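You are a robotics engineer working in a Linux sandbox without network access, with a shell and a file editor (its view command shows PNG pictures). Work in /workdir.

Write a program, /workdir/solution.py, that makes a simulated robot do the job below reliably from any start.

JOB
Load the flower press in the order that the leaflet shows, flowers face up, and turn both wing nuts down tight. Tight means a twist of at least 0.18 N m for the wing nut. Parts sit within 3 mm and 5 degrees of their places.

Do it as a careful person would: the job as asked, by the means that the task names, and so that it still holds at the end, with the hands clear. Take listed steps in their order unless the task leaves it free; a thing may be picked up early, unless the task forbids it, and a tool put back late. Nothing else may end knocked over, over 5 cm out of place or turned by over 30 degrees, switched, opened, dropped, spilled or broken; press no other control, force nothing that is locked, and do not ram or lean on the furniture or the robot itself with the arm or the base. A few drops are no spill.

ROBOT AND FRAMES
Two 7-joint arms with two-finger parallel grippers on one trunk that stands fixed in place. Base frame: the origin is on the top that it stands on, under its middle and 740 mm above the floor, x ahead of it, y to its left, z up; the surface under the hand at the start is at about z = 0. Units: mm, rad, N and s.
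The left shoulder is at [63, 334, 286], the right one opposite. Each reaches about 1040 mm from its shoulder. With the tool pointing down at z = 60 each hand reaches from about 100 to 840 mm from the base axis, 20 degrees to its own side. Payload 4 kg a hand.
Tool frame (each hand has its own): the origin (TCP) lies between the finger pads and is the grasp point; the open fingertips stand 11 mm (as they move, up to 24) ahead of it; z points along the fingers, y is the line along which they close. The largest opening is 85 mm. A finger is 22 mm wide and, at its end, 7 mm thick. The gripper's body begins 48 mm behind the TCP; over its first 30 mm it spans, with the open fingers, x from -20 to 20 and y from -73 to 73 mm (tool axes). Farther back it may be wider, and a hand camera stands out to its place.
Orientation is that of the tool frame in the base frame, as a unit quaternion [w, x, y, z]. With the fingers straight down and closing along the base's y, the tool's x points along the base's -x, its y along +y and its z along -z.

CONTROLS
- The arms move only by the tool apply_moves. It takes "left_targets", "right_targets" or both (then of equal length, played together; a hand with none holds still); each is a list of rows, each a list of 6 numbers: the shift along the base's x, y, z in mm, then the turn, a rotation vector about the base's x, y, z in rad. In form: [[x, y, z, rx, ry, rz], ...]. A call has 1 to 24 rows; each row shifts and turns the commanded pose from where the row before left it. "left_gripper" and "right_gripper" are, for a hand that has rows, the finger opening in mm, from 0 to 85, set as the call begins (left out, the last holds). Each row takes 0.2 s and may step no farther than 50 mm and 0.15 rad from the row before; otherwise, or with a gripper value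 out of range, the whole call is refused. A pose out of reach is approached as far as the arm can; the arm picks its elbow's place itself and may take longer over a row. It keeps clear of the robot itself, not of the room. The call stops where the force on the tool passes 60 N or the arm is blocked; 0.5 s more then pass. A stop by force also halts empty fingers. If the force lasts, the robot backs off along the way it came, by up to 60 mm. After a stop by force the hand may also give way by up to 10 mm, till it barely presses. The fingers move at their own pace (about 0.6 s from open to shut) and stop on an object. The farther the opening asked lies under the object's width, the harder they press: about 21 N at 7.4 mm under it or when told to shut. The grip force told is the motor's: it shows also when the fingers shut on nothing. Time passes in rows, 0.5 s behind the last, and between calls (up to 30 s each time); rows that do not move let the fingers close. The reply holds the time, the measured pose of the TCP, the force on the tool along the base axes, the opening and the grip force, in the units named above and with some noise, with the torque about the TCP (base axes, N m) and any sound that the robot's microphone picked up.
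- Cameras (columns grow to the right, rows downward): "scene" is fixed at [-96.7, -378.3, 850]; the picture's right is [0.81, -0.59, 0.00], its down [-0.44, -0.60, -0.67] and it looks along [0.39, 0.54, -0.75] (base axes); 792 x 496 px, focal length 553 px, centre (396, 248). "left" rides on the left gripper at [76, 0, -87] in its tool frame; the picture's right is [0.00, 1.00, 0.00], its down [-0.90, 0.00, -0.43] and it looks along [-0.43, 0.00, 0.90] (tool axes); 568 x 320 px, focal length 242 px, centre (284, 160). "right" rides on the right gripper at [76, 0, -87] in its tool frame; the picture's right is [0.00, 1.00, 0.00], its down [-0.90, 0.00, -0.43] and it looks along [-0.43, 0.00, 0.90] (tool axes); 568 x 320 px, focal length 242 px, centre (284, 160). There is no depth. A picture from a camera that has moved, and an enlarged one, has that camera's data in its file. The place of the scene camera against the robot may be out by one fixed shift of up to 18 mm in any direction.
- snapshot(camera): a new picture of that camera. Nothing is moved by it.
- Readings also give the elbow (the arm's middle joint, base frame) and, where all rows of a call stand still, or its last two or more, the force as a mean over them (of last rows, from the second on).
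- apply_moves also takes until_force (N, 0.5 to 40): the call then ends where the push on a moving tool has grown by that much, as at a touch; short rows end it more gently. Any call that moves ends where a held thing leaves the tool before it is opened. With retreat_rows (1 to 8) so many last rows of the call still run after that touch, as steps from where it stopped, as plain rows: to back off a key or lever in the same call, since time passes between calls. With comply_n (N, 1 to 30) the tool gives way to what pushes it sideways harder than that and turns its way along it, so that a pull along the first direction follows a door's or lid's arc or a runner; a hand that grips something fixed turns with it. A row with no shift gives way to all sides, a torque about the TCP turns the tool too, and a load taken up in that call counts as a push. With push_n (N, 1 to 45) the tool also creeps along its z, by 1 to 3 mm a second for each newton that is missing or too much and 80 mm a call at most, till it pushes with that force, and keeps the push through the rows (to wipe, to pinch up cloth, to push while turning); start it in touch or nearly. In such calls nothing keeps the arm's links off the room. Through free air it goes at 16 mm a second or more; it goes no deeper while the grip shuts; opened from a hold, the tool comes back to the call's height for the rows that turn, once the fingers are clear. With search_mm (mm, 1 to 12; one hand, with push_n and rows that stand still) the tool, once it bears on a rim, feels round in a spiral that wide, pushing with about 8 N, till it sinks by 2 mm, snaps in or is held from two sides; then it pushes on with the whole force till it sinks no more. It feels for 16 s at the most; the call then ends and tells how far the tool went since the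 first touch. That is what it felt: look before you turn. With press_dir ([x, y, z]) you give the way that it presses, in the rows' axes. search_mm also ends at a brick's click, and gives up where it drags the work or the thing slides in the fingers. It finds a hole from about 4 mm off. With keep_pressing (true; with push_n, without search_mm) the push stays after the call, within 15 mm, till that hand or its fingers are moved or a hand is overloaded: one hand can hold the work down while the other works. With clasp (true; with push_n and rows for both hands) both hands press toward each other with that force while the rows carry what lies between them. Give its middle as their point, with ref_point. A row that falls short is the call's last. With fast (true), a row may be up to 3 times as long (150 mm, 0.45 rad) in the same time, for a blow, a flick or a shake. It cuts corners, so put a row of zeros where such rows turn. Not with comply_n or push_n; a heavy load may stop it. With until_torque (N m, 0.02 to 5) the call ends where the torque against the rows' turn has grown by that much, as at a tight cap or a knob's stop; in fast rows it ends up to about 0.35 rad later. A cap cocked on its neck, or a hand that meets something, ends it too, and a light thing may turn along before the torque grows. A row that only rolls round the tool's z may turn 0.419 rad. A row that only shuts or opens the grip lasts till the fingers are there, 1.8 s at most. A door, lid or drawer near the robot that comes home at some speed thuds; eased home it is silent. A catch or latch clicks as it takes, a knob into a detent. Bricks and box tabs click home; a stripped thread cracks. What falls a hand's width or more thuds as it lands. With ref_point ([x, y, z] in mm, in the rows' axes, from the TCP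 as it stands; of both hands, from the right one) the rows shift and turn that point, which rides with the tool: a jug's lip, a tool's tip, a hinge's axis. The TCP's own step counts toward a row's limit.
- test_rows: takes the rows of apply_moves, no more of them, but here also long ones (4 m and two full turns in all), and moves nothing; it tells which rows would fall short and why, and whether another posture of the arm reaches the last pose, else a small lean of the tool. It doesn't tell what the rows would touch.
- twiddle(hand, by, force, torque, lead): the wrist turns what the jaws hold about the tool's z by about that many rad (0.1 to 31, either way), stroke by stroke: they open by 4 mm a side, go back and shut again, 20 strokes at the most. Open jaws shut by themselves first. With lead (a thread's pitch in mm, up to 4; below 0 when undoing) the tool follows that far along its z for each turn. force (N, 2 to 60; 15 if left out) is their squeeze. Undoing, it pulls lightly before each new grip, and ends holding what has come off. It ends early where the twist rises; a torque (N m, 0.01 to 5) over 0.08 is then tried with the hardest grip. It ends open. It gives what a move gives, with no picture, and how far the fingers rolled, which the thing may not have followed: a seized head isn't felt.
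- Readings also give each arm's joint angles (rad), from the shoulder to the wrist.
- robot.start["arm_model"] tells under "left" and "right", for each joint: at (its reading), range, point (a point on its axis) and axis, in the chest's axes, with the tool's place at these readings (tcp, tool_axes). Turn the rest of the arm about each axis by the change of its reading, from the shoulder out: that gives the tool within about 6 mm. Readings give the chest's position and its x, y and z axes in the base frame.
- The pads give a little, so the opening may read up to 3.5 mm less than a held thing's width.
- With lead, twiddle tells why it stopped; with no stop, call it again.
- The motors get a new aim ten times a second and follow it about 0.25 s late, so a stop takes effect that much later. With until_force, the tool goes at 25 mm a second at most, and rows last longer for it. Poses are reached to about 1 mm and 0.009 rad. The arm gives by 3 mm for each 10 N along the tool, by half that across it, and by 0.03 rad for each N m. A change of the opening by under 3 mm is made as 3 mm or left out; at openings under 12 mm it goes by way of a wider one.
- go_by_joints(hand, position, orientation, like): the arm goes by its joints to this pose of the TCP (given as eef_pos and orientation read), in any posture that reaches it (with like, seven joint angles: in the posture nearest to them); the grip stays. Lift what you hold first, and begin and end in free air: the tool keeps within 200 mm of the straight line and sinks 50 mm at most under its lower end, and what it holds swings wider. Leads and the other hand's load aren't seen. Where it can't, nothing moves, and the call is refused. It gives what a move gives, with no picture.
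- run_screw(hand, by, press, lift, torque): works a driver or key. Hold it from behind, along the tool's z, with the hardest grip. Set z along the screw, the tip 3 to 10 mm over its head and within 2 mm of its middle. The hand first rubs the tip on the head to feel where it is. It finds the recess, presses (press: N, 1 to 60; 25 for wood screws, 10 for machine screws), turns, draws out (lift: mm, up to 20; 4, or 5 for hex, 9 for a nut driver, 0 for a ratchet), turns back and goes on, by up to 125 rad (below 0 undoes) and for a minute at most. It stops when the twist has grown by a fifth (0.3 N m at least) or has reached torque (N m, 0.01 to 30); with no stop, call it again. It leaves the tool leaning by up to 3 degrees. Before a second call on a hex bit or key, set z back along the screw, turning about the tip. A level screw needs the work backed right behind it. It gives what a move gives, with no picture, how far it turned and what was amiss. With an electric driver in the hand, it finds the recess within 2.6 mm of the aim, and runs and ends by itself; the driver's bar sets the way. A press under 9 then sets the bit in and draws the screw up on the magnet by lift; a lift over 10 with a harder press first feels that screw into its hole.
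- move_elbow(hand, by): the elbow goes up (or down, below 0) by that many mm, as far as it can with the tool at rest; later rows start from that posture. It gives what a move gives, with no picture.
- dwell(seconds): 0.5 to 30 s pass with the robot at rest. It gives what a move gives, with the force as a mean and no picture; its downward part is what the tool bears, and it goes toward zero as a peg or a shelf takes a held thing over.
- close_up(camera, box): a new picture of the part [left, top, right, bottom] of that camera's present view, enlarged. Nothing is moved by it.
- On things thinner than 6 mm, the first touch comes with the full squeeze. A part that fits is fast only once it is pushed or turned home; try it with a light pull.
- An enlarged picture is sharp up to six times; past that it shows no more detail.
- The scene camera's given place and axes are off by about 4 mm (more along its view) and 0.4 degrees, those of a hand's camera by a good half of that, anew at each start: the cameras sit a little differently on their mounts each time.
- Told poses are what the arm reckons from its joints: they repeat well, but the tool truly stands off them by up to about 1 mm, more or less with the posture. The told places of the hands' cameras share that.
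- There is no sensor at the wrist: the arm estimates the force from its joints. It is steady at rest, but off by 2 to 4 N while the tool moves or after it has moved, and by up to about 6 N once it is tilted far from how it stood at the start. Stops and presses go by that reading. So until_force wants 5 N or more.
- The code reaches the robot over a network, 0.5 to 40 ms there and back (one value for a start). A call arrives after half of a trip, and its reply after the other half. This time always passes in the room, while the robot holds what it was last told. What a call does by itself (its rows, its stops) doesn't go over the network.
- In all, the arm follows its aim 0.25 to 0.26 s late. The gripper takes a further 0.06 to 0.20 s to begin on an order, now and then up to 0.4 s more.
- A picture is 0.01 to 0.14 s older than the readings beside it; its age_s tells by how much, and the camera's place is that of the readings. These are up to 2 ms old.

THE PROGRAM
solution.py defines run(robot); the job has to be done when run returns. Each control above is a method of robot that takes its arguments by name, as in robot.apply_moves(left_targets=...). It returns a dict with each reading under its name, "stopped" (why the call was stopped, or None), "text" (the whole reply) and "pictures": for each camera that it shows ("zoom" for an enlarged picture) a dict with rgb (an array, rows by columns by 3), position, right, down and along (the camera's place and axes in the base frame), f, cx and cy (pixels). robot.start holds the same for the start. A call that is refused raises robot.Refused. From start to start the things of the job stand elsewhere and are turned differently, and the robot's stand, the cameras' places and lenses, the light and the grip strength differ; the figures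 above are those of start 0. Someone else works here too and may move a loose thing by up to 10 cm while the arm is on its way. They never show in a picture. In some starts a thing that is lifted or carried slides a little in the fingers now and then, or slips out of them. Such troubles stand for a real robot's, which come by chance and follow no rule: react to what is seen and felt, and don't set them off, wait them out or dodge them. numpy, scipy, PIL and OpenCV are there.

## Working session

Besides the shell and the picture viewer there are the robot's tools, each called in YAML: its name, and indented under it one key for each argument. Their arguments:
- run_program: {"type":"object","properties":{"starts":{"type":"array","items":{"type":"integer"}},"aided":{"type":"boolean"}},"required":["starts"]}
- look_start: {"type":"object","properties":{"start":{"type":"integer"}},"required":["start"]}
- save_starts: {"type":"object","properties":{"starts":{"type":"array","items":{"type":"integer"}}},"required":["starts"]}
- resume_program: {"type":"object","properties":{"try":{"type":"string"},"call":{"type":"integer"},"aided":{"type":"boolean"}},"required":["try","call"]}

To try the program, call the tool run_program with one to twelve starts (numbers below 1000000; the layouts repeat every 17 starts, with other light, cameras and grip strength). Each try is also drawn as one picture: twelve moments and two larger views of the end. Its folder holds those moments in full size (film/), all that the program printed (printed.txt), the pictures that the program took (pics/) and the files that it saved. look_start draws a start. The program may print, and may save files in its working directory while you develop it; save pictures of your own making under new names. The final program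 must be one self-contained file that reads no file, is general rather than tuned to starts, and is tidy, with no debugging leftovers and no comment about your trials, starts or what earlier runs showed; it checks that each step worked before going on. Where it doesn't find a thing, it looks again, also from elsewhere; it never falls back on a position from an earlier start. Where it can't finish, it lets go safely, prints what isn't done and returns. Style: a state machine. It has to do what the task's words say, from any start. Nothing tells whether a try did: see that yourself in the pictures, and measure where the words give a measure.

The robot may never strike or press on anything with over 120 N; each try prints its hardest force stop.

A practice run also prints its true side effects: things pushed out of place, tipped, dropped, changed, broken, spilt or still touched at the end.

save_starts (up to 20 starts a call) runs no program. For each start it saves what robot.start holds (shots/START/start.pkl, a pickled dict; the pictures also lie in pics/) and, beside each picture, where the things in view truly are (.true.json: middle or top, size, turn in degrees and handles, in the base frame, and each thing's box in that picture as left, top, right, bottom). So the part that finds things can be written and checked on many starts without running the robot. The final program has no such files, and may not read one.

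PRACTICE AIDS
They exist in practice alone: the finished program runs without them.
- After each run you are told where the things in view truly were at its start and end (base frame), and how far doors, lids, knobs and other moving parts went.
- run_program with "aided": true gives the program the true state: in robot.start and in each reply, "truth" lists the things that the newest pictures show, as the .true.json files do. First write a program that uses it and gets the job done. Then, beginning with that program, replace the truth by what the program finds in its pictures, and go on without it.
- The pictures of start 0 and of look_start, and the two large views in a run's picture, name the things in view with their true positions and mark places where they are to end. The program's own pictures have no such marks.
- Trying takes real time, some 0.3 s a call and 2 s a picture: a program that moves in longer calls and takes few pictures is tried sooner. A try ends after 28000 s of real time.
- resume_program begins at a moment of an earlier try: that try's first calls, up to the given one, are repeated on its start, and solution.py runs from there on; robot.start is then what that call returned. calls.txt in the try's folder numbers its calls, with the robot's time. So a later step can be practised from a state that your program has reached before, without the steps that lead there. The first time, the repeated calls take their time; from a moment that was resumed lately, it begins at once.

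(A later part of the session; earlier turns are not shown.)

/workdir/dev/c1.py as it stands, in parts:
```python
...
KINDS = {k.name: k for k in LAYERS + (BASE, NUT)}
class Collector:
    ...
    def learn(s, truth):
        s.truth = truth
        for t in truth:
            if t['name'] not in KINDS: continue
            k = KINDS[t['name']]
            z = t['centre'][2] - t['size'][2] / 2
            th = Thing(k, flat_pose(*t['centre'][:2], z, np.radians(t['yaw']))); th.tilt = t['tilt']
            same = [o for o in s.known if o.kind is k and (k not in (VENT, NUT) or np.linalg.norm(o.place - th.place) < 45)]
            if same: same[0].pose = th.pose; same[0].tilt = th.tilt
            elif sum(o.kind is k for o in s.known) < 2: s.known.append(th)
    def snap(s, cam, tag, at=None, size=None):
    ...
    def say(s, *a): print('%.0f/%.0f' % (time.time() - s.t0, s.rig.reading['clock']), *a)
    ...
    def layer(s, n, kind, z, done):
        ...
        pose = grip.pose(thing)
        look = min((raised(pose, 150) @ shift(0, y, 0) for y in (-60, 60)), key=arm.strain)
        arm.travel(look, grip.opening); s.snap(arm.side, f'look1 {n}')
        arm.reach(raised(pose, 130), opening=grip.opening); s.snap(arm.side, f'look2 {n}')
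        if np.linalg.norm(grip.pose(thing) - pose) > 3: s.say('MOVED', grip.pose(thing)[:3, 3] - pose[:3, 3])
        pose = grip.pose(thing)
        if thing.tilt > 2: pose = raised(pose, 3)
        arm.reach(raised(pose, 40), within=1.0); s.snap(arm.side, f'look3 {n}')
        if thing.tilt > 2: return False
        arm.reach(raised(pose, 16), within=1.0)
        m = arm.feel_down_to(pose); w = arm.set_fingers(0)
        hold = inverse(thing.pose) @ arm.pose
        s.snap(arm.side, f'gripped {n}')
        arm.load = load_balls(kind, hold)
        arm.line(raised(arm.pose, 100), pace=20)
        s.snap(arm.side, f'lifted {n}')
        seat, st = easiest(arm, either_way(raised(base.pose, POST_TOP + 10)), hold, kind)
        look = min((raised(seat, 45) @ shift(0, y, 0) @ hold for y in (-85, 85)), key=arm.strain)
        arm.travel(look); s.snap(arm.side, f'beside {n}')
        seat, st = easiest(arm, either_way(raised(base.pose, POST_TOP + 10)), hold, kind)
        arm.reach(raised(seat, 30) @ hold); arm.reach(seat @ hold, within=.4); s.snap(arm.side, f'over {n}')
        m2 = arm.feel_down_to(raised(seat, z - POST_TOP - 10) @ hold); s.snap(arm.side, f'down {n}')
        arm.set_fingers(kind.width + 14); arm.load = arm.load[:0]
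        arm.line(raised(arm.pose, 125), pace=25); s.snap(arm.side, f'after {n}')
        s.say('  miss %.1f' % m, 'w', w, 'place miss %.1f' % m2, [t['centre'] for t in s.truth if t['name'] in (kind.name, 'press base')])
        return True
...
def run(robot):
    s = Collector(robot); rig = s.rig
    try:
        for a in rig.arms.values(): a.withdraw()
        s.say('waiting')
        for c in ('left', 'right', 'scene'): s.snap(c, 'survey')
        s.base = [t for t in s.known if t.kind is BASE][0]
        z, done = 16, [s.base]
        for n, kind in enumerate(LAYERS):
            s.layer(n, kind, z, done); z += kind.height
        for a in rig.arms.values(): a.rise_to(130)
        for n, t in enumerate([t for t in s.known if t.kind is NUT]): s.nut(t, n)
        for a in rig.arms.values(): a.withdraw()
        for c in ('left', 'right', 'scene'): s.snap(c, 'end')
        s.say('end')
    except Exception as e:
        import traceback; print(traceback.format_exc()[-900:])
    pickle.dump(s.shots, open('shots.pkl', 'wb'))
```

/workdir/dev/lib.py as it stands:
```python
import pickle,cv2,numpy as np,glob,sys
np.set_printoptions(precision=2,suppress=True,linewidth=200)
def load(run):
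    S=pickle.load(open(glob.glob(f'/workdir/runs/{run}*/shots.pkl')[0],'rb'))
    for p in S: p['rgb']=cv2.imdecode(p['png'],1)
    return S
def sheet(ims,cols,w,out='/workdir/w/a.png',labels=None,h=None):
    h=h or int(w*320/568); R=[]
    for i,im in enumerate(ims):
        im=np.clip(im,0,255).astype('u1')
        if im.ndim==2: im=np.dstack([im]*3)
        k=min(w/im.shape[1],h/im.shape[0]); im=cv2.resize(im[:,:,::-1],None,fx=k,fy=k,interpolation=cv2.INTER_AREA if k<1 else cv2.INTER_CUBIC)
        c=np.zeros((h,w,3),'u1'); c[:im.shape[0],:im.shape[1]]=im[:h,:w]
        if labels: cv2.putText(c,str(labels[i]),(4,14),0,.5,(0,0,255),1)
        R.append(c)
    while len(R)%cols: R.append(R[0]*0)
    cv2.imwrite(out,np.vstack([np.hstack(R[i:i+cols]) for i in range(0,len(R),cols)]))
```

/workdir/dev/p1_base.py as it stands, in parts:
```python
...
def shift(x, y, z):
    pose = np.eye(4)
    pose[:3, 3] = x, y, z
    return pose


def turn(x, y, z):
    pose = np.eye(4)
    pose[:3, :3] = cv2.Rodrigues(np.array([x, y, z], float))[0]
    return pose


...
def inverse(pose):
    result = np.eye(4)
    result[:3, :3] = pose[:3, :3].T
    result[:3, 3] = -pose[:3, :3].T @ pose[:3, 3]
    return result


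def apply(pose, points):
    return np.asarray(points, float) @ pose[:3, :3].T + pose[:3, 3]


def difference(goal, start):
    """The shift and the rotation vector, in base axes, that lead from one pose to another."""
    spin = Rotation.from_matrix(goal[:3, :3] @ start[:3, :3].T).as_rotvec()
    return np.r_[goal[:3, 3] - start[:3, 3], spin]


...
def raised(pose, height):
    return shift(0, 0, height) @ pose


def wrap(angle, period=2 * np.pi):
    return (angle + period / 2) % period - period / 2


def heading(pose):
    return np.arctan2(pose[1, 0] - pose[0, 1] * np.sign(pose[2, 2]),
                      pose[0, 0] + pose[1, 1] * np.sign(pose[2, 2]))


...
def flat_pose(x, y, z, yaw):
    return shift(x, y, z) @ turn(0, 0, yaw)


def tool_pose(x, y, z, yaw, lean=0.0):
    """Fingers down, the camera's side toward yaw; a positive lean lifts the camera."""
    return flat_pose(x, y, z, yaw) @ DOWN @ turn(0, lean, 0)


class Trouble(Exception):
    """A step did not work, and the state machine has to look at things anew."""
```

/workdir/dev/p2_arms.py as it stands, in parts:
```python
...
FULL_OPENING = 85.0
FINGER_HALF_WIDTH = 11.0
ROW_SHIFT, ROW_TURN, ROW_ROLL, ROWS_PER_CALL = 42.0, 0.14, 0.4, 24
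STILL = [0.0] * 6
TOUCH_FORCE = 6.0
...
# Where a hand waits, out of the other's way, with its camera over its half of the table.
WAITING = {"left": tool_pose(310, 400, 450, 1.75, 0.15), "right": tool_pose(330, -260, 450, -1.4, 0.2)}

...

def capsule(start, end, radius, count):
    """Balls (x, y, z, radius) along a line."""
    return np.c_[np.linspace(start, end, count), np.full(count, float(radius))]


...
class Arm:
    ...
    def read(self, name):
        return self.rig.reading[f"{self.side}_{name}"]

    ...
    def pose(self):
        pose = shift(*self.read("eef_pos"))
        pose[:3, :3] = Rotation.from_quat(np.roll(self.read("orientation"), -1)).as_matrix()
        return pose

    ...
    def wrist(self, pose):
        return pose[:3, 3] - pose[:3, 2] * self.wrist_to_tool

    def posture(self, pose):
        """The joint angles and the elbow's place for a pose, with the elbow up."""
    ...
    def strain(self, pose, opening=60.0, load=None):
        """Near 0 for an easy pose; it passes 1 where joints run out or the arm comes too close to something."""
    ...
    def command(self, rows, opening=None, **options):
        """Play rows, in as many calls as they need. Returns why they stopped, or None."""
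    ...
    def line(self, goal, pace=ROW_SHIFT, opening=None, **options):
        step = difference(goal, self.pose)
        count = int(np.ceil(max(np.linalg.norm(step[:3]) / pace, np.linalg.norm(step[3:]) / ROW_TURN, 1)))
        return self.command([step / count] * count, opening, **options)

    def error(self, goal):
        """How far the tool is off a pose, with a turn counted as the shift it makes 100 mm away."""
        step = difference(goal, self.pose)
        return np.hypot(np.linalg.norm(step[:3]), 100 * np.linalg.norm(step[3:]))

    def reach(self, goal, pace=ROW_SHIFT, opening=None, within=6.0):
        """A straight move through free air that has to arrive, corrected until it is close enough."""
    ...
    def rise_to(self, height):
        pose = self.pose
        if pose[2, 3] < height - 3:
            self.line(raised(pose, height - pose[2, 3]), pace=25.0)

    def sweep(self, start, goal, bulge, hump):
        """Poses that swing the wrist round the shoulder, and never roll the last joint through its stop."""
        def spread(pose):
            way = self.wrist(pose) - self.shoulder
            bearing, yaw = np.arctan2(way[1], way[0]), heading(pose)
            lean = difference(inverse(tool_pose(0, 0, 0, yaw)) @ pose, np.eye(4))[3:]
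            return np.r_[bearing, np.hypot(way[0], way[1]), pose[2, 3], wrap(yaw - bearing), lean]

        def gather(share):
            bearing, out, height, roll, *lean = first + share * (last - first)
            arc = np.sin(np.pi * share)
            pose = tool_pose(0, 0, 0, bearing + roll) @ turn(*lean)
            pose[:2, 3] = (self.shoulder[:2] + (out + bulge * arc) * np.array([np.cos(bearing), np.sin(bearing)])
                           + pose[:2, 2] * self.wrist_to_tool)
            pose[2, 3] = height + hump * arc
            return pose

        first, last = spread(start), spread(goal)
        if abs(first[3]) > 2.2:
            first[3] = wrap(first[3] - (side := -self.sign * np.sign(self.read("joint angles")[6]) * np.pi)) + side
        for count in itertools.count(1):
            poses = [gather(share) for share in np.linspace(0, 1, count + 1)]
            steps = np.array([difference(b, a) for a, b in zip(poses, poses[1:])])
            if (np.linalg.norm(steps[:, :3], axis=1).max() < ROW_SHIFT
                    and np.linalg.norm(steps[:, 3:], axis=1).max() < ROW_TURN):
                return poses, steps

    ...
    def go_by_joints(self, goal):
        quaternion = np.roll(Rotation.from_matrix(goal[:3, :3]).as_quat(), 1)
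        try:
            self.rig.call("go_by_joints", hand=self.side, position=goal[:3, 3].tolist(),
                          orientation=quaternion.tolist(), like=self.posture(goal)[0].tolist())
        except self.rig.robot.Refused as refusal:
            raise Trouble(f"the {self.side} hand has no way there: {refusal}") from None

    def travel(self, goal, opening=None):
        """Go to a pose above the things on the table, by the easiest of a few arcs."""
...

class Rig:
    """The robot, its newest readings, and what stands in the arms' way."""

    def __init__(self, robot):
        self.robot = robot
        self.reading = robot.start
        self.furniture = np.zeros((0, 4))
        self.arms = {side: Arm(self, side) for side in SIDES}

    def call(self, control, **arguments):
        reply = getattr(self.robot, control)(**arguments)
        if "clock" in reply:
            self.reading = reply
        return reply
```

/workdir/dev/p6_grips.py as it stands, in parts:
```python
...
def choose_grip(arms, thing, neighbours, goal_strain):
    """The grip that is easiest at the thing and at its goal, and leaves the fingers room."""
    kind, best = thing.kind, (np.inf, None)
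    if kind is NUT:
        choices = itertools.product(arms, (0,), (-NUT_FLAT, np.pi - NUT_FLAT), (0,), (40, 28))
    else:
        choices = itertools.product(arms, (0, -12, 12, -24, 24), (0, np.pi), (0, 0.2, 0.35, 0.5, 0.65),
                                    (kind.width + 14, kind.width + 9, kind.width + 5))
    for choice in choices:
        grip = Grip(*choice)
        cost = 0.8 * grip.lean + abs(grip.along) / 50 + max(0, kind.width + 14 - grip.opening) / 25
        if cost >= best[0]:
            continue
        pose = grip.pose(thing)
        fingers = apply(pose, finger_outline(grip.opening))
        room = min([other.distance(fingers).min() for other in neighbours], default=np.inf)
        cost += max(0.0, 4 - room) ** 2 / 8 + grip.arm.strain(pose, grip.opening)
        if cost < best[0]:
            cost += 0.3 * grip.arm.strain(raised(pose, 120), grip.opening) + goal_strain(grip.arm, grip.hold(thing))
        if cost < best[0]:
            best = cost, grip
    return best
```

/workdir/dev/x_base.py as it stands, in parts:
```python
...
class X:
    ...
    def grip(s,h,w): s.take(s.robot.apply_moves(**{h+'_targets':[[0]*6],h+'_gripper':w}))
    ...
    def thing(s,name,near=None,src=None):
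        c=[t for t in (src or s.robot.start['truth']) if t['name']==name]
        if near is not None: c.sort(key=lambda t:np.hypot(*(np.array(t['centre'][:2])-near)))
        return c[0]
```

View /workdir/w/a.png

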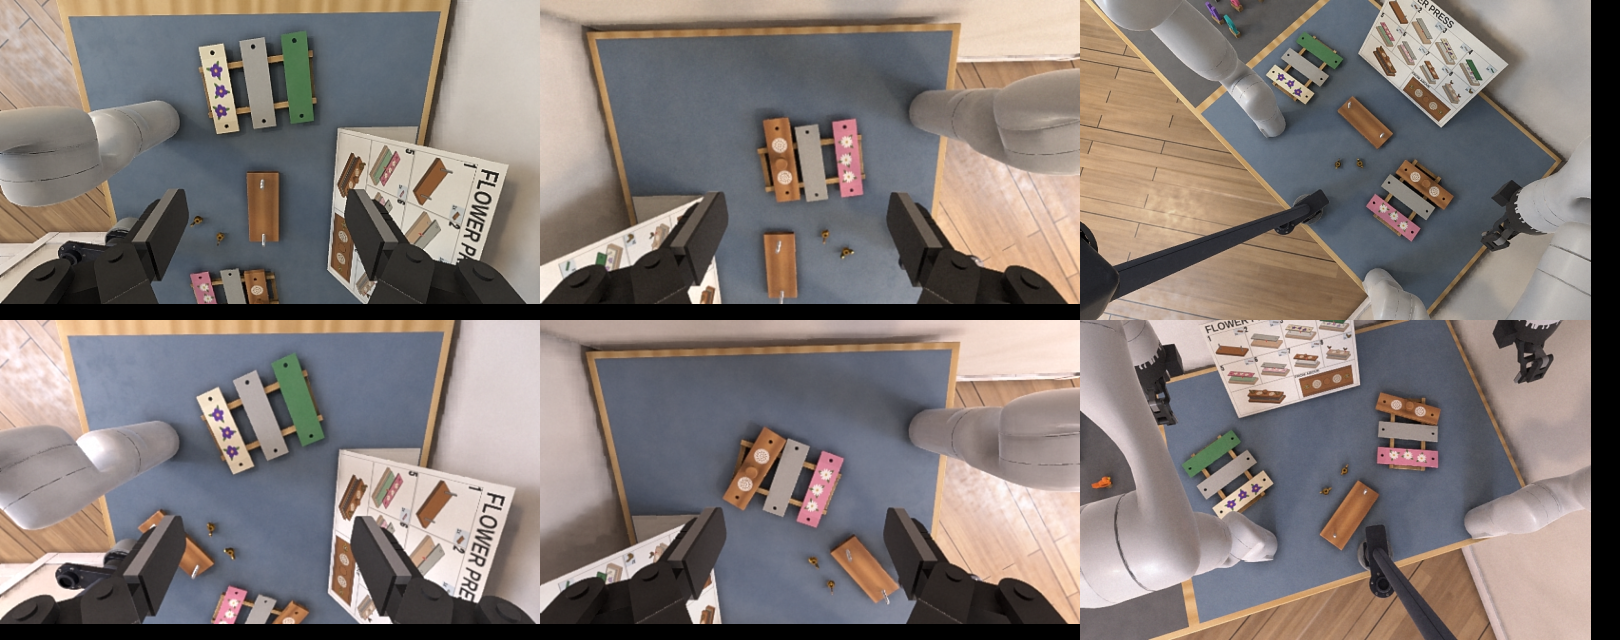

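```bash
cd /workdir && python3 - <<'E'
exec(open('dev/lib.py').read())
exec(''.join(open(f'dev/{n}.py').read() for n in('p1_base','p2_arms')))
import types
for run,i in(('012_start15',15),):
  B=load(run); rig=Rig(types.SimpleNamespace(start=pickle.load(open(f'shots/{i}/start.pkl','rb'))))
  for p in B:
    if p['cam']=='scene' or p['tag'].split()[0] in('look2','gripped','down','after','look3'): continue
    rig.reading=p['state']; a=rig.arms[p['cam']]; q,e=a.posture(a.pose)
    print('%-9s'%p['tag'],p['cam'][0],np.array(a.read('joint angles')),'q4,7 %.2f %.2f'%(q[3],q[6]),np.round(a.read('elbow')),np.round(np.array(a.read('elbow'))-e))
s=rig.robot.start['arm_model']['left']; print(s['range'])
E
```

```text
survey    l [-0.69 -0.13 -0.48  1.51  0.09  1.73 -1.52] q4,7 1.53 -1.63 [ 13. 299. 703.] [  3. -26.  -1.]
survey    r [ 0.38 -0.05 -0.08  1.47  0.2   1.77 -1.83] q4,7 1.47 -1.84 [  42. -343.  706.] [ 1. -3. -0.]
calib     r [ 1.03  0.41 -0.49  1.86  0.23  0.93 -2.34] q4,7 1.88 -2.11 [ 149. -192.  673.] [64. -8. -7.]
calib     r [ 0.8   0.51 -0.86  1.86  0.46  0.98 -1.01] q4,7 1.88 -0.55 [ 204. -191.  656.] [121.  -7. -24.]
calib     r [ 0.62  0.74 -1.29  1.85  0.77  1.18  0.25] q4,7 1.88 1.01 [ 293. -177.  601.] [209.   6. -79.]
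calib     r [ 0.59  1.01 -1.61  1.86  1.02  1.46  1.58] q4,7 1.89 2.59 [ 361. -144.  514.] [ 277.   40. -166.]
look1 0   r [ 0.45  0.5  -0.18  1.65  0.25  1.16 -2.5 ] q4,7 1.66 -2.42 [ 243. -247.  656.] [ 17. -25.  -1.]
lifted 0  r [ 0.52  0.5  -0.2   1.87  0.27  0.95 -2.64] q4,7 1.87 -2.53 [ 237. -235.  656.] [ 22. -27.  -2.]
beside 0  r [ 0.41  0.96 -1.32  1.78  0.9   1.07  0.46] q4,7 1.81 1.49 [ 377. -204.  533.] [ 229.  -62. -119.]
over 0    r [ 0.41  0.91 -1.26  2.09  1.02  0.85  0.2 ] q4,7 2.12 1.54 [ 365. -207.  549.] [ 236.  -56. -112.]
look1 1   r [ 0.84  1.08 -1.19  1.09  0.84  1.17  0.36] q4,7 1.12 1.01 [313. -62. 489.] [166. -21. -90.]
lifted 1  r [ 0.87  1.21 -1.16  0.92  0.88  1.19  0.5 ] q4,7 0.94 1.06 [320. -38. 441.] [141. -33. -84.]
beside 1  r [ 0.3   1.01 -1.36  1.82  0.87  0.96  0.52] q4,7 1.85 1.75 [ 401. -233.  514.] [ 235.  -85. -136.]
over 1    r [ 0.31  0.95 -1.27  2.13  1.02  0.69  0.28] q4,7 2.16 1.98 [ 384. -236.  537.] [ 234.  -82. -120.]
calib     l [ 0.41  0.3  -1.12  2.19  0.37  0.86 -2.62] q4,7 2.21 -2.21 [173. 290. 689.] [101.  13. -14.]
calib     l [ 0.27  0.64 -1.55  2.18  0.73  1.09 -1.5 ] q4,7 2.21 -0.61 [300. 277. 628.] [227.   1. -75.]
calib     l [ 0.37  1.02 -1.86  2.19  0.96  1.47 -0.32] q4,7 2.21 0.95 [397. 215. 510.] [ 324.  -63. -193.]
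calib     l [ 0.49  1.25 -2.05  2.19  1.02  1.74  1.05] q4,7 2.22 2.52 [418. 157. 425.] [ 346. -122. -278.]
look1 2   l [-0.98  0.36 -1.08  2.13  0.56  1.04 -2.57] q4,7 2.16 -2.18 [132. 455. 681.] [ -2. 116. -19.]
lifted 2  l [-0.76  0.5  -0.76  2.05  0.65  0.93 -2.56] q4,7 2.07 -2.14 [199. 472. 657.] [-14. 112. -20.]
beside 2  l [ 0.13  1.32 -1.87  2.13  0.99  1.67  1.51] q4,7 2.16 2.95 [464. 289. 397.] [ 328.   67. -288.]
over 2    l [ 0.39  1.35 -1.71  2.1   1.12  1.54  1.36] q4,7 2.12 2.77 [444. 187. 383.] [ 313.   35. -278.]
look1 3   l [ 0.87  0.59 -0.58  1.6   0.35  1.06 -2.76] q4,7 1.62 -2.45 [213. 158. 638.] [ 87.  23. -15.]
lifted 3  l [ 0.84  0.72 -0.53  1.51  0.41  1.02 -2.68] q4,7 1.53 -2.36 [248. 128. 603.] [ 85.  33. -17.]
beside 3  l [ 0.07  0.51 -1.26  2.31  0.7   0.8  -1.1 ] q4,7 2.34 -0.29 [260. 327. 656.] [156.  68. -42.]
over 3    l [ 0.57  0.61 -0.99  2.27  0.84  0.7  -1.46] q4,7 2.29 -0.59 [263. 210. 634.] [160.  30. -43.]
look1 4   r [ 0.77  1.28 -1.46  0.88  1.03  1.24  0.53] q4,7 0.91 1.19 [356. -59. 414.] [ 154.  -35. -123.]
lifted 4  r [ 0.84  1.39 -1.45  0.6   1.03  1.27  0.74] q4,7 0.63 1.20 [342. -29. 369.] [105. -37. -93.]
beside 4  r [ 0.18  1.25 -1.59  1.87  1.05  1.03  0.45] q4,7 1.90 2.03 [ 453. -269.  425.] [ 265. -114. -221.]
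over 4    r [ 0.14  1.22 -1.5   2.18  1.23  0.82  0.19] q4,7 2.21 2.37 [ 451. -286.  435.] [ 270. -129. -215.]
look1 5   r [-0.06  0.5  -0.56  1.74  0.42  1.17 -2.66] q4,7 1.75 -2.41 [ 256. -347.  658.] [ 31. -74. -10.]
[[-3.05433, 3.05433], [-2.19911, 2.19911], [-3.05433, 3.05433], [0.03491, 2.53073], [-3.05433, 3.05433], [-2.04204, 2.04204], [-3.05433, 3.05433]]
```

```bash
cd /workdir && cat > dev/c2.py <<'E'


import time
np.set_printoptions(precision=2, suppress=True, linewidth=200)
def run(robot):
    rig = Rig(robot); a = rig.arms['right']
    def S(t): print(t, rig.reading['clock'], np.array(a.read('joint angles')), np.round(np.array(a.read('elbow')) - a.posture(a.pose)[1]), np.round(a.pose[:3,3],1), '%.2f'%heading(a.pose), [l[:150] for l in rig.reading['text'].split('\n') if not l.startswith(('left_','right_','chest','clock')) and 'joints allow' not in l])
    S('start')
    a.travel(tool_pose(330,-200,300,-1.0)); S('travel')
    rig.call('move_elbow', hand='right', by=300); S('elbow')
    a.command([[0,0,0,0,0,.39]]*8); S('roll+')
    a.command([[0,0,0,0,0,-.39]]*8); S('roll-')
    a.command([[0,0,0.08,0,0,.39]]*8); S('roll+ z')
    a.command([[0,0,0,0,0,-.13]]*24); S('slow roll-')
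    a.command([[0,0,0,0,0,.13]]*24); S('slow roll+')
    rig.call('move_elbow', hand='right', by=300); S('elbow')
    rig.call('move_elbow', hand='right', by=30); S('elbow')
    a.line(tool_pose(330,100,300,heading(a.pose))); S('line')
    rig.call('move_elbow', hand='right', by=300); S('elbow')
    a.line(tool_pose(330,100,300,heading(a.pose),.5)); S('lean')
    a.command([np.r_[0,0,0,a.pose[:3,2]*.39]]*6); S('roll leaned')
    a.go_by_joints(a.pose); S('joints')
E
cat dev/p1_base.py dev/p2_arms.py dev/c2.py > solution.py
```

```text
(no output)
```

run_program:
  starts: [11]
  aided: true

```text
start 11: the program ran to its end; ended at 45 s after 16 calls; force stops 0; side effects: none; picture: runs/013_start11/film.png
truly, at the start (base frame, mm): press base middle [299.0, -19.0, 30.0], turned -65.0 degrees; vent card middle [406.0, -274.0, 14.0], turned -76.0 degrees; violet blotter middle [215.0, 222.0, 14.0], turned -63.0 degrees; felt pad middle [373.0, 301.0, 14.0], turned -63.0 degrees; daisy blotter middle [320.0, -296.0, 14.0], turned -76.0 degrees; vent card middle [294.0, 261.0, 14.0], turned -63.0 degrees; top board middle [491.0, -253.0, 29.0], turned -76.0 degrees; wing nut middle [174.0, 127.0, 11.0], turned 102.0 degrees; wing nut middle [156.0, -65.0, 11.0], turned -50.0 degrees; flower press leaflet middle [615.0, 58.0, 133.0], turned -79.0 degrees; slatted rest middle [406.0, -274.0, 6.0], turned -76.0 degrees; slatted rest middle [294.0, 261.0, 6.0], turned -63.0 degrees
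truly, at the end (base frame, mm): press base middle [299.0, -19.0, 30.0], turned -65.0 degrees; vent card middle [406.0, -274.0, 14.0], turned -76.0 degrees; violet blotter middle [215.0, 222.0, 14.0], turned -63.0 degrees; felt pad middle [373.0, 301.0, 14.0], turned -63.0 degrees; daisy blotter middle [320.0, -296.0, 14.0], turned -76.0 degrees; vent card middle [294.0, 261.0, 14.0], turned -63.0 degrees; top board middle [491.0, -253.0, 29.0], turned -76.0 degrees; wing nut middle [174.0, 127.0, 11.0], turned 102.0 degrees; wing nut middle [156.0, -65.0, 11.0], turned -50.0 degrees; flower press leaflet middle [615.0, 58.0, 133.0], turned -79.0 degrees; slatted rest middle [294.0, 261.0, 6.0], turned -63.0 degrees; slatted rest middle [406.0, -274.0, 6.0], turned -76.0 degrees
start 0.0 [ 1.9  -0.56  1.13  1.8   0.5   1.6   2.32] [  99. -201.  -60.] [ 348.8 -299.6  348.2] 3.14 []
travel 7.4 [ 1.18 -0.03  0.73  1.91  0.02  1.25 -1.46] [ 4. -9.  0.] [ 330.  -200.6  300.1] -1.00 []
elbow 8.2 [ 1.19 -0.03  0.73  1.9   0.02  1.25 -1.46] [ 4. -9.  0.] [ 330.  -200.6  300.3] -1.00 ['right hand out of reach, approached as far as the arm can: row 1']
roll+ 11.1 [ 2.4  -0.73  1.15  1.91  0.65  1.58  0.76] [ 210. -180. -104.] [ 330.2 -200.6  300.6] 2.13 []
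roll- 14.2 [ 1.35 -0.04  0.89  1.91  0.03  1.26 -1.48] [  5. -12.  -1.] [ 329.7 -199.8  300.4] -1.00 []
roll+ z 17.1 [ 2.41 -0.74  1.14  1.91  0.67  1.59  0.74] [ 217. -179. -108.] [ 329.6 -200.2  301.1] 2.13 []
slow roll- 22.4 [ 1.65 -0.07  1.16  1.91  0.07  1.26 -1.51] [ 11. -21.  -1.] [ 329.9 -200.   300.6] -1.00 []
slow roll+ 27.8 [ 2.4  -0.72  1.15  1.91  0.65  1.57  0.76] [ 210. -179. -102.] [ 329.9 -200.6  301.4] 2.12 []
elbow 30.0 [ 1.95 -0.18  1.35  1.91  0.18  1.27  1.46] [ 36. -60.  -6.] [ 329.9 -200.3  301. ] 2.12 ['right hand out of reach, approached as far as the arm can: row 1']
elbow 31.4 [ 1.68 -0.07  1.19  1.91  0.07  1.26  1.6 ] [ 13. -24.  -1.] [ 330.  -200.3  300.9] 2.11 ['right hand out of reach, approached as far as the arm can: row 1']
line 33.5 [ 1.57  0.49  1.04  1.46 -0.46  1.41  1.51] [-80.  83. -24.] [334.7  48.7 299. ] 2.03 ['right hand out of reach, approached as far as the arm can: row 8 (row 8: the arm would meet the other arm; short by 33.0 mm and 0.0 rad)']
elbow 35.7 [ 1.11  0.36  0.27  1.45 -0.13  1.31  1.2 ] [-17.  14.  -1.] [334.2  48.7 298.9] 2.03 ['right hand out of reach, approached as far as the arm can: row 1']
lean 37.4 [ 0.69  0.35 -0.02  1.6  -0.53  1.07  1.52] [ 5. -7.  0.] [336.6  94.5 295.5] 2.01 []
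roll leaned 41.8 [ 1.54  0.41  0.93  1.53 -0.76  1.19 -0.56] [-67.  65. -15.] [311.6 150.1 329.3] -0.11 ['stops so far: 1', 'stopped in row 6 (right hand): the arm was blocked (hand on the other arm); the commanded pose is now the measured one']
joints 45.1 [ 0.91  0.32  0.    1.51 -0.38  1.01 -0.86] [ 5. -3.  0.] [311.7 150.5 329.3] -0.11 ['stops so far: 1']
```

```bash
cd /workdir && python3 - <<'E'
s=open('dev/p2_arms.py').read()
a=s.index('    def sweep(self'); b=s.index('class Rig:')
new='''    def raise_elbow(self):
        """Turning the tool swings the elbow aside, where it could meet the leaflet or a wall."""
        for _ in range(2):
            if np.linalg.norm(self.posture(self.pose)[1] - self.read("elbow")) > 55:
                self.rig.call("move_elbow", hand=self.side, by=200.0)

    def arc(self, start, goal, bulge, hump):
        """Poses, a row apart, that swing the wrist round the shoulder and keep the last joint off its stop."""
        def spread(pose):
            way = self.wrist(pose) - self.shoulder
            bearing, yaw = np.arctan2(way[1], way[0]), heading(pose)
            lean = difference(inverse(tool_pose(0, 0, 0, yaw)) @ pose, np.eye(4))[3:]
            return np.r_[bearing, np.hypot(way[0], way[1]), pose[2, 3], wrap(yaw - bearing), lean]

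        def gather(share):
            bearing, out, height, roll, *lean = first + share * (last - first)
            swell = np.sin(np.pi * share)
            pose = tool_pose(0, 0, 0, bearing + roll) @ turn(*lean)
            pose[:2, 3] = (self.shoulder[:2] + (out + bulge * swell) * np.array([np.cos(bearing), np.sin(bearing)])
                           + pose[:2, 2] * self.wrist_to_tool)
            pose[2, 3] = height + hump * swell ** 0.7
            return pose

        first, last = spread(start), spread(goal)
        if abs(first[3]) > 2.2:
            stop = -self.sign * np.sign(self.read("joint angles")[6]) * np.pi
            first[3] = wrap(first[3] - stop) + stop
        count = 1
        while True:
            poses = [gather(share) for share in np.linspace(0, 1, count + 1)]
            excess = max(row_count(difference(b, a), ROW_SHIFT) for a, b in zip(poses, poses[1:]))
            if excess <= 1:
                return poses[1:]
            count += max(1, count // 5)

    def follow(self, poses, opening):
        """Pass through poses in short calls, with the elbow kept up. Tells whether the tool kept to them."""
        for first in range(0, len(poses), ROWS_PER_LEG):
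            self.raise_elbow()
            leg = [self.pose] + poses[first:first + ROWS_PER_LEG]
            rows = [row for a, b in zip(leg, leg[1:]) for row in split(difference(b, a), 1.15 * ROW_SHIFT)]
            stopped = self.command(rows, opening)
            if stopped:
                raise Trouble(f"the {self.side} hand was stopped: {stopped}")
            if self.error(leg[-1]) > 20:
                return False
        self.raise_elbow()
        return True

    def go_by_joints(self, goal):
        quaternion = np.roll(Rotation.from_matrix(goal[:3, :3]).as_quat(), 1)
        try:
            self.rig.call("go_by_joints", hand=self.side, position=goal[:3, 3].tolist(),
                          orientation=quaternion.tolist(), like=self.posture(goal)[0].tolist())
        except self.rig.robot.Refused as refusal:
            raise Trouble(f"the {self.side} hand has no way there: {refusal}") from None

    def travel(self, goal, opening=None):
        """Go to a pose above the things on the table, by the easiest of a few arcs."""
        start, ways = self.pose, []
        ends = max(self.strain(start, self.opening), self.strain(goal, self.opening))
        for bulge, hump in ((0, 0), (0, 70), (70, 0), (-70, 0), (70, 70), (-70, 70), (0, 170), (120, 170), (0, 280)):
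            poses = self.arc(start, goal, bulge, hump)
            worst = max(self.strain(pose, self.opening) for pose in poses)
            ways.append((worst + (abs(bulge) + hump) / 500, poses))
            if worst < ends + 0.2:
                break
        if not self.follow(min(ways, key=lambda way: way[0])[1], opening):
            self.rise_to(FREE_HEIGHT)
            self.go_by_joints(raised(goal, max(0, FREE_HEIGHT - goal[2, 3])))
        if self.error(goal) > 6:
            self.reach(goal, opening=opening)

    def withdraw(self):
        goal = WAITING[self.side]
        if self.error(goal) > 10:
            self.rise_to(130)
            self.travel(goal, None if len(self.load) else FULL_OPENING)


'''
s=s[:a]+new+s[b:]
s=s.replace('''        step = difference(goal, self.pose)
        count = int(np.ceil(max(np.linalg.norm(step[:3]) / pace, np.linalg.norm(step[3:]) / ROW_TURN, 1)))
        return self.command([step / count] * count, opening, **options)
''','''        return self.command(split(difference(goal, self.pose), pace), opening, **options)
''')
s=s.replace('''ROW_SHIFT, ROW_TURN, ROW_ROLL, ROWS_PER_CALL = 42.0, 0.14, 0.4, 24
''','''ROW_SHIFT, ROW_TURN, ROWS_PER_CALL, ROWS_PER_LEG = 42.0, 0.14, 24, 7
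FREE_HEIGHT = 350.0
''')
s=s.replace('''def capsule(''','''def row_count(step, pace):
    return max(1, int(np.ceil(max(np.linalg.norm(step[:3]) / pace, np.linalg.norm(step[3:]) / ROW_TURN))))


def split(step, pace):
    """Equal rows that make up a step."""
    count = row_count(step, pace)
    return [step / count] * count


def capsule(''')
s=s.replace('tool_pose(310, 400, 450, 1.75, 0.15)','tool_pose(270, 570, 440, 1.75, 0.0)')
open('dev/p2_arms.py','w').write(s)

s=open('dev/p3_kit.py').read()
s+='''

# The leaflet's frame lies in the middle of its lower edge, x to the reader's right, y away from them.
LEAFLET_WIDTH, LEAFLET_HEIGHT, LEAFLET_SLOPE = 420.0, 297.0, 1.1


def leaflet_balls(pose):
    sheet = pose @ turn(LEAFLET_SLOPE, 0, 0)
    points = [(x, y, -12) for x in np.linspace(-195, 195, 12) for y in np.linspace(12, LEAFLET_HEIGHT - 12, 9)]
    return np.c_[apply(sheet, points), np.full(len(points), 24.0)]
'''
open('dev/p3_kit.py','w').write(s)
s=open('dev/c1.py').read()
s=s.replace('''            if t['name'] not in KINDS: continue
''','''            if t['name'] == 'flower press leaflet': s.rig.furniture = leaflet_balls(flat_pose(*t['centre'][:2], 0, np.radians(t['yaw'])) @ shift(0, -96, 0))
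            if t['name'] not in KINDS: continue
''')
s=s.replace("s.say('  miss %.1f' % m, 'w', w, 'place miss %.1f' % m2, [t['centre'] for t in s.truth if t['name'] in (kind.name, 'press base')])","s.say('  miss %.1f' % m, 'w', w, 'place miss %.1f' % m2, 'err %.2f' % e)")
s=s.replace("s.snap(arm.side, f'over {n}')","e = arm.error(seat @ hold); s.snap(arm.side, f'over {n}')")
s=s.replace("        if thing.tilt > 2: return False","        if thing.tilt > 2: arm.rise_to(130); return False")
s=s.replace("for c in ('left', 'right', 'scene'): s.snap(c, 'survey')","""for c in ('left', 'right', 'scene'): s.snap(c, 'survey')
        c = rig.furniture[:, :3].mean(0); a = rig.arms['right']
        a.travel(tool_pose(370, c[1] - 200, 450, -1.4, .5)); s.snap('right', 'leaflet'); s.snap('right', 'leafzoom', c, 420)""")
open('dev/c1.py','w').write(s)
E
cat dev/p1_base.py dev/p2_arms.py dev/p3_kit.py dev/p6_grips.py dev/c1.py > solution.py; python3 dev/t3.py | cut -c1-220
```

```text
0 dai:r0.2/0.20/0 fel:l2.4/0.35/0 top:r0.6/0.20/24 ven:r0.0/0.00/0 ven:r0.7/0.50/0 vio:r0.4/0.35/0 win:r0.0/0.00/0 win:r0.0/0.00/0 |0.2 0.0 |6.7 1.4 1.7
1 dai:r0.2/0.20/0 fel:l0.1/0.00/0 top:r0.0/0.00/0 ven:r0.0/0.00/0 ven:r0.0/0.00/0 ven:r0.3/0.35/0 vio:r0.2/0.20/0 win:l0.0/0.00/0 win:r0.0/0.00/0 win:r0.0/0.00/0 |0.0 0.0 |0.0 0.0 0.6
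2 dai:l0.0/0.00/0 fel:l0.3/0.00/0 top:r0.0/0.00/0 ven:r0.0/0.00/0 ven:r0.8/0.50/0 vio:r0.3/0.35/0 win:l0.0/0.00/0 win:r0.0/0.00/0 |0.0 0.0 |0.2 0.0 0.6
3 dai:r0.2/0.00/0 fel:l0.1/0.00/0 top:r0.0/0.00/0 ven:r0.0/0.00/0 ven:r0.4/0.35/0 vio:r0.2/0.20/0 win:l0.6/0.00/0 win:r0.0/0.00/0 |0.0 0.0 |0.0 0.0 0.8
4 dai:r0.5/0.20/0 fel:r0.1/0.00/0 top:r0.0/0.00/0 ven:r0.0/0.00/0 ven:r0.0/0.00/0 vio:r0.0/0.00/0 win:l0.0/0.00/0 win:l0.6/0.00/0 |0.0 0.0 |0.0 0.0 0.8
5 dai:l0.0/0.00/0 fel:l0.2/0.00/0 top:r0.0/0.00/0 ven:r0.0/0.00/0 ven:r0.7/0.50/0 vio:r0.5/0.35/0 win:r0.0/0.00/0 win:r0.0/0.00/0 |0.0 0.0 |0.2 0.0 0.5
6 dai:l0.0/0.00/0 fel:l0.0/0.00/0 top:r0.2/0.20/0 ven:l0.0/0.00/0 ven:r0.4/0.35/0 vio:r0.2/0.20/0 win:l0.0/0.00/0 win:r0.0/0.00/0 |0.0 0.0 |0.0 0.0 0.5
7 dai:l0.6/0.20/0 fel:l0.0/0.00/0 top:r0.0/0.00/0 ven:r0.2/0.20/0 ven:r0.6/0.50/0 vio:r0.2/0.20/0 win:l0.0/0.00/0 win:r0.0/0.00/0 |0.0 0.0 |0.0 0.0 0.6
8 dai:r0.4/0.20/0 fel:r0.2/0.20/0 top:r0.0/0.00/0 ven:r0.0/0.00/0 ven:r0.1/0.00/0 vio:r0.0/0.00/0 win:l0.0/0.00/0 win:r0.0/0.00/0 |0.0 0.0 |0.0 0.0 0.9
9 dai:l0.5/0.20/0 fel:l0.1/0.00/0 top:r0.9/0.00/-12 ven:r0.0/0.00/0 ven:r0.4/0.35/0 vio:r0.2/0.20/0 win:l0.0/0.00/0 win:l0.0/0.00/0 |0.0 0.0 |0.0 0.0 0.7
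10 dai:l0.0/0.00/0 fel:l0.2/0.00/0 top:r0.0/0.00/0 ven:l0.3/0.00/0 ven:r0.7/0.50/0 vio:r0.3/0.35/0 win:l0.1/0.00/0 win:r0.0/0.00/0 |0.0 0.0 |0.2 0.0 0.5
11 dai:r0.9/0.20/0 fel:r0.2/0.20/0 top:r0.0/0.00/0 ven:r0.0/0.00/0 ven:r0.1/0.00/0 vio:r0.0/0.00/0 win:l0.0/0.00/0 win:r0.0/0.00/0 |0.0 0.0 |0.0 0.0 0.9
12 dai:l0.0/0.00/0 fel:l0.3/0.00/0 top:r0.0/0.00/0 ven:r0.0/0.00/0 ven:r0.4/0.35/0 vio:r0.3/0.20/0 win:r0.0/0.00/0 win:r1.4/0.00/0 |0.0 0.0 |0.1 0.0 0.7
13 dai:l0.0/0.00/0 fel:l0.1/0.00/0 top:r0.4/0.20/0 ven:l0.4/0.00/0 ven:r0.3/0.35/0 vio:r0.2/0.20/0 win:r0.0/0.00/0 win:r0.0/0.00/0 |0.0 0.0 |0.0 0.0 0.7
14 dai:l0.0/0.00/0 fel:l0.2/0.00/0 top:r0.7/0.00/0 ven:l1.7/0.00/0 ven:r0.7/0.50/0 vio:r0.3/0.35/0 win:r0.0/0.00/0 win:r0.0/0.00/0 |0.0 0.0 |0.2 0.0 0.8
15 dai:l1.5/0.00/24 fel:l1.5/0.20/24 top:r1.1/0.20/24 ven:r1.1/0.20/-24 ven:r1.3/0.50/12 vio:r0.8/0.35/12 win:r0.0/0.00/0 win:r0.0/0.00/0 |0.0 0.0 |2.1 0.0 2.2
16 dai:l0.0/0.00/0 fel:l0.1/0.00/0 top:r0.0/0.00/0 ven:l0.6/0.20/0 ven:r0.0/0.00/0 vio:r0.3/0.35/0 win:l0.0/0.00/0 win:r0.0/0.00/0 |0.0 0.0 |0.1 0.0 0.4
```

```bash
cd /workdir && python3 - <<'E'
s=open('dev/p6_grips.py').read()
s=s.replace('''        if cost >= best[0]:
            continue
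''','''        cost += np.linalg.norm(thing.place - grip.arm.shoulder) / 1500
        if cost >= best[0]:
            continue
''')
open('dev/p6_grips.py','w').write(s)
E
cat dev/p1_base.py dev/p2_arms.py dev/p3_kit.py dev/p6_grips.py dev/c1.py > solution.py
```

```text
(no output)
```

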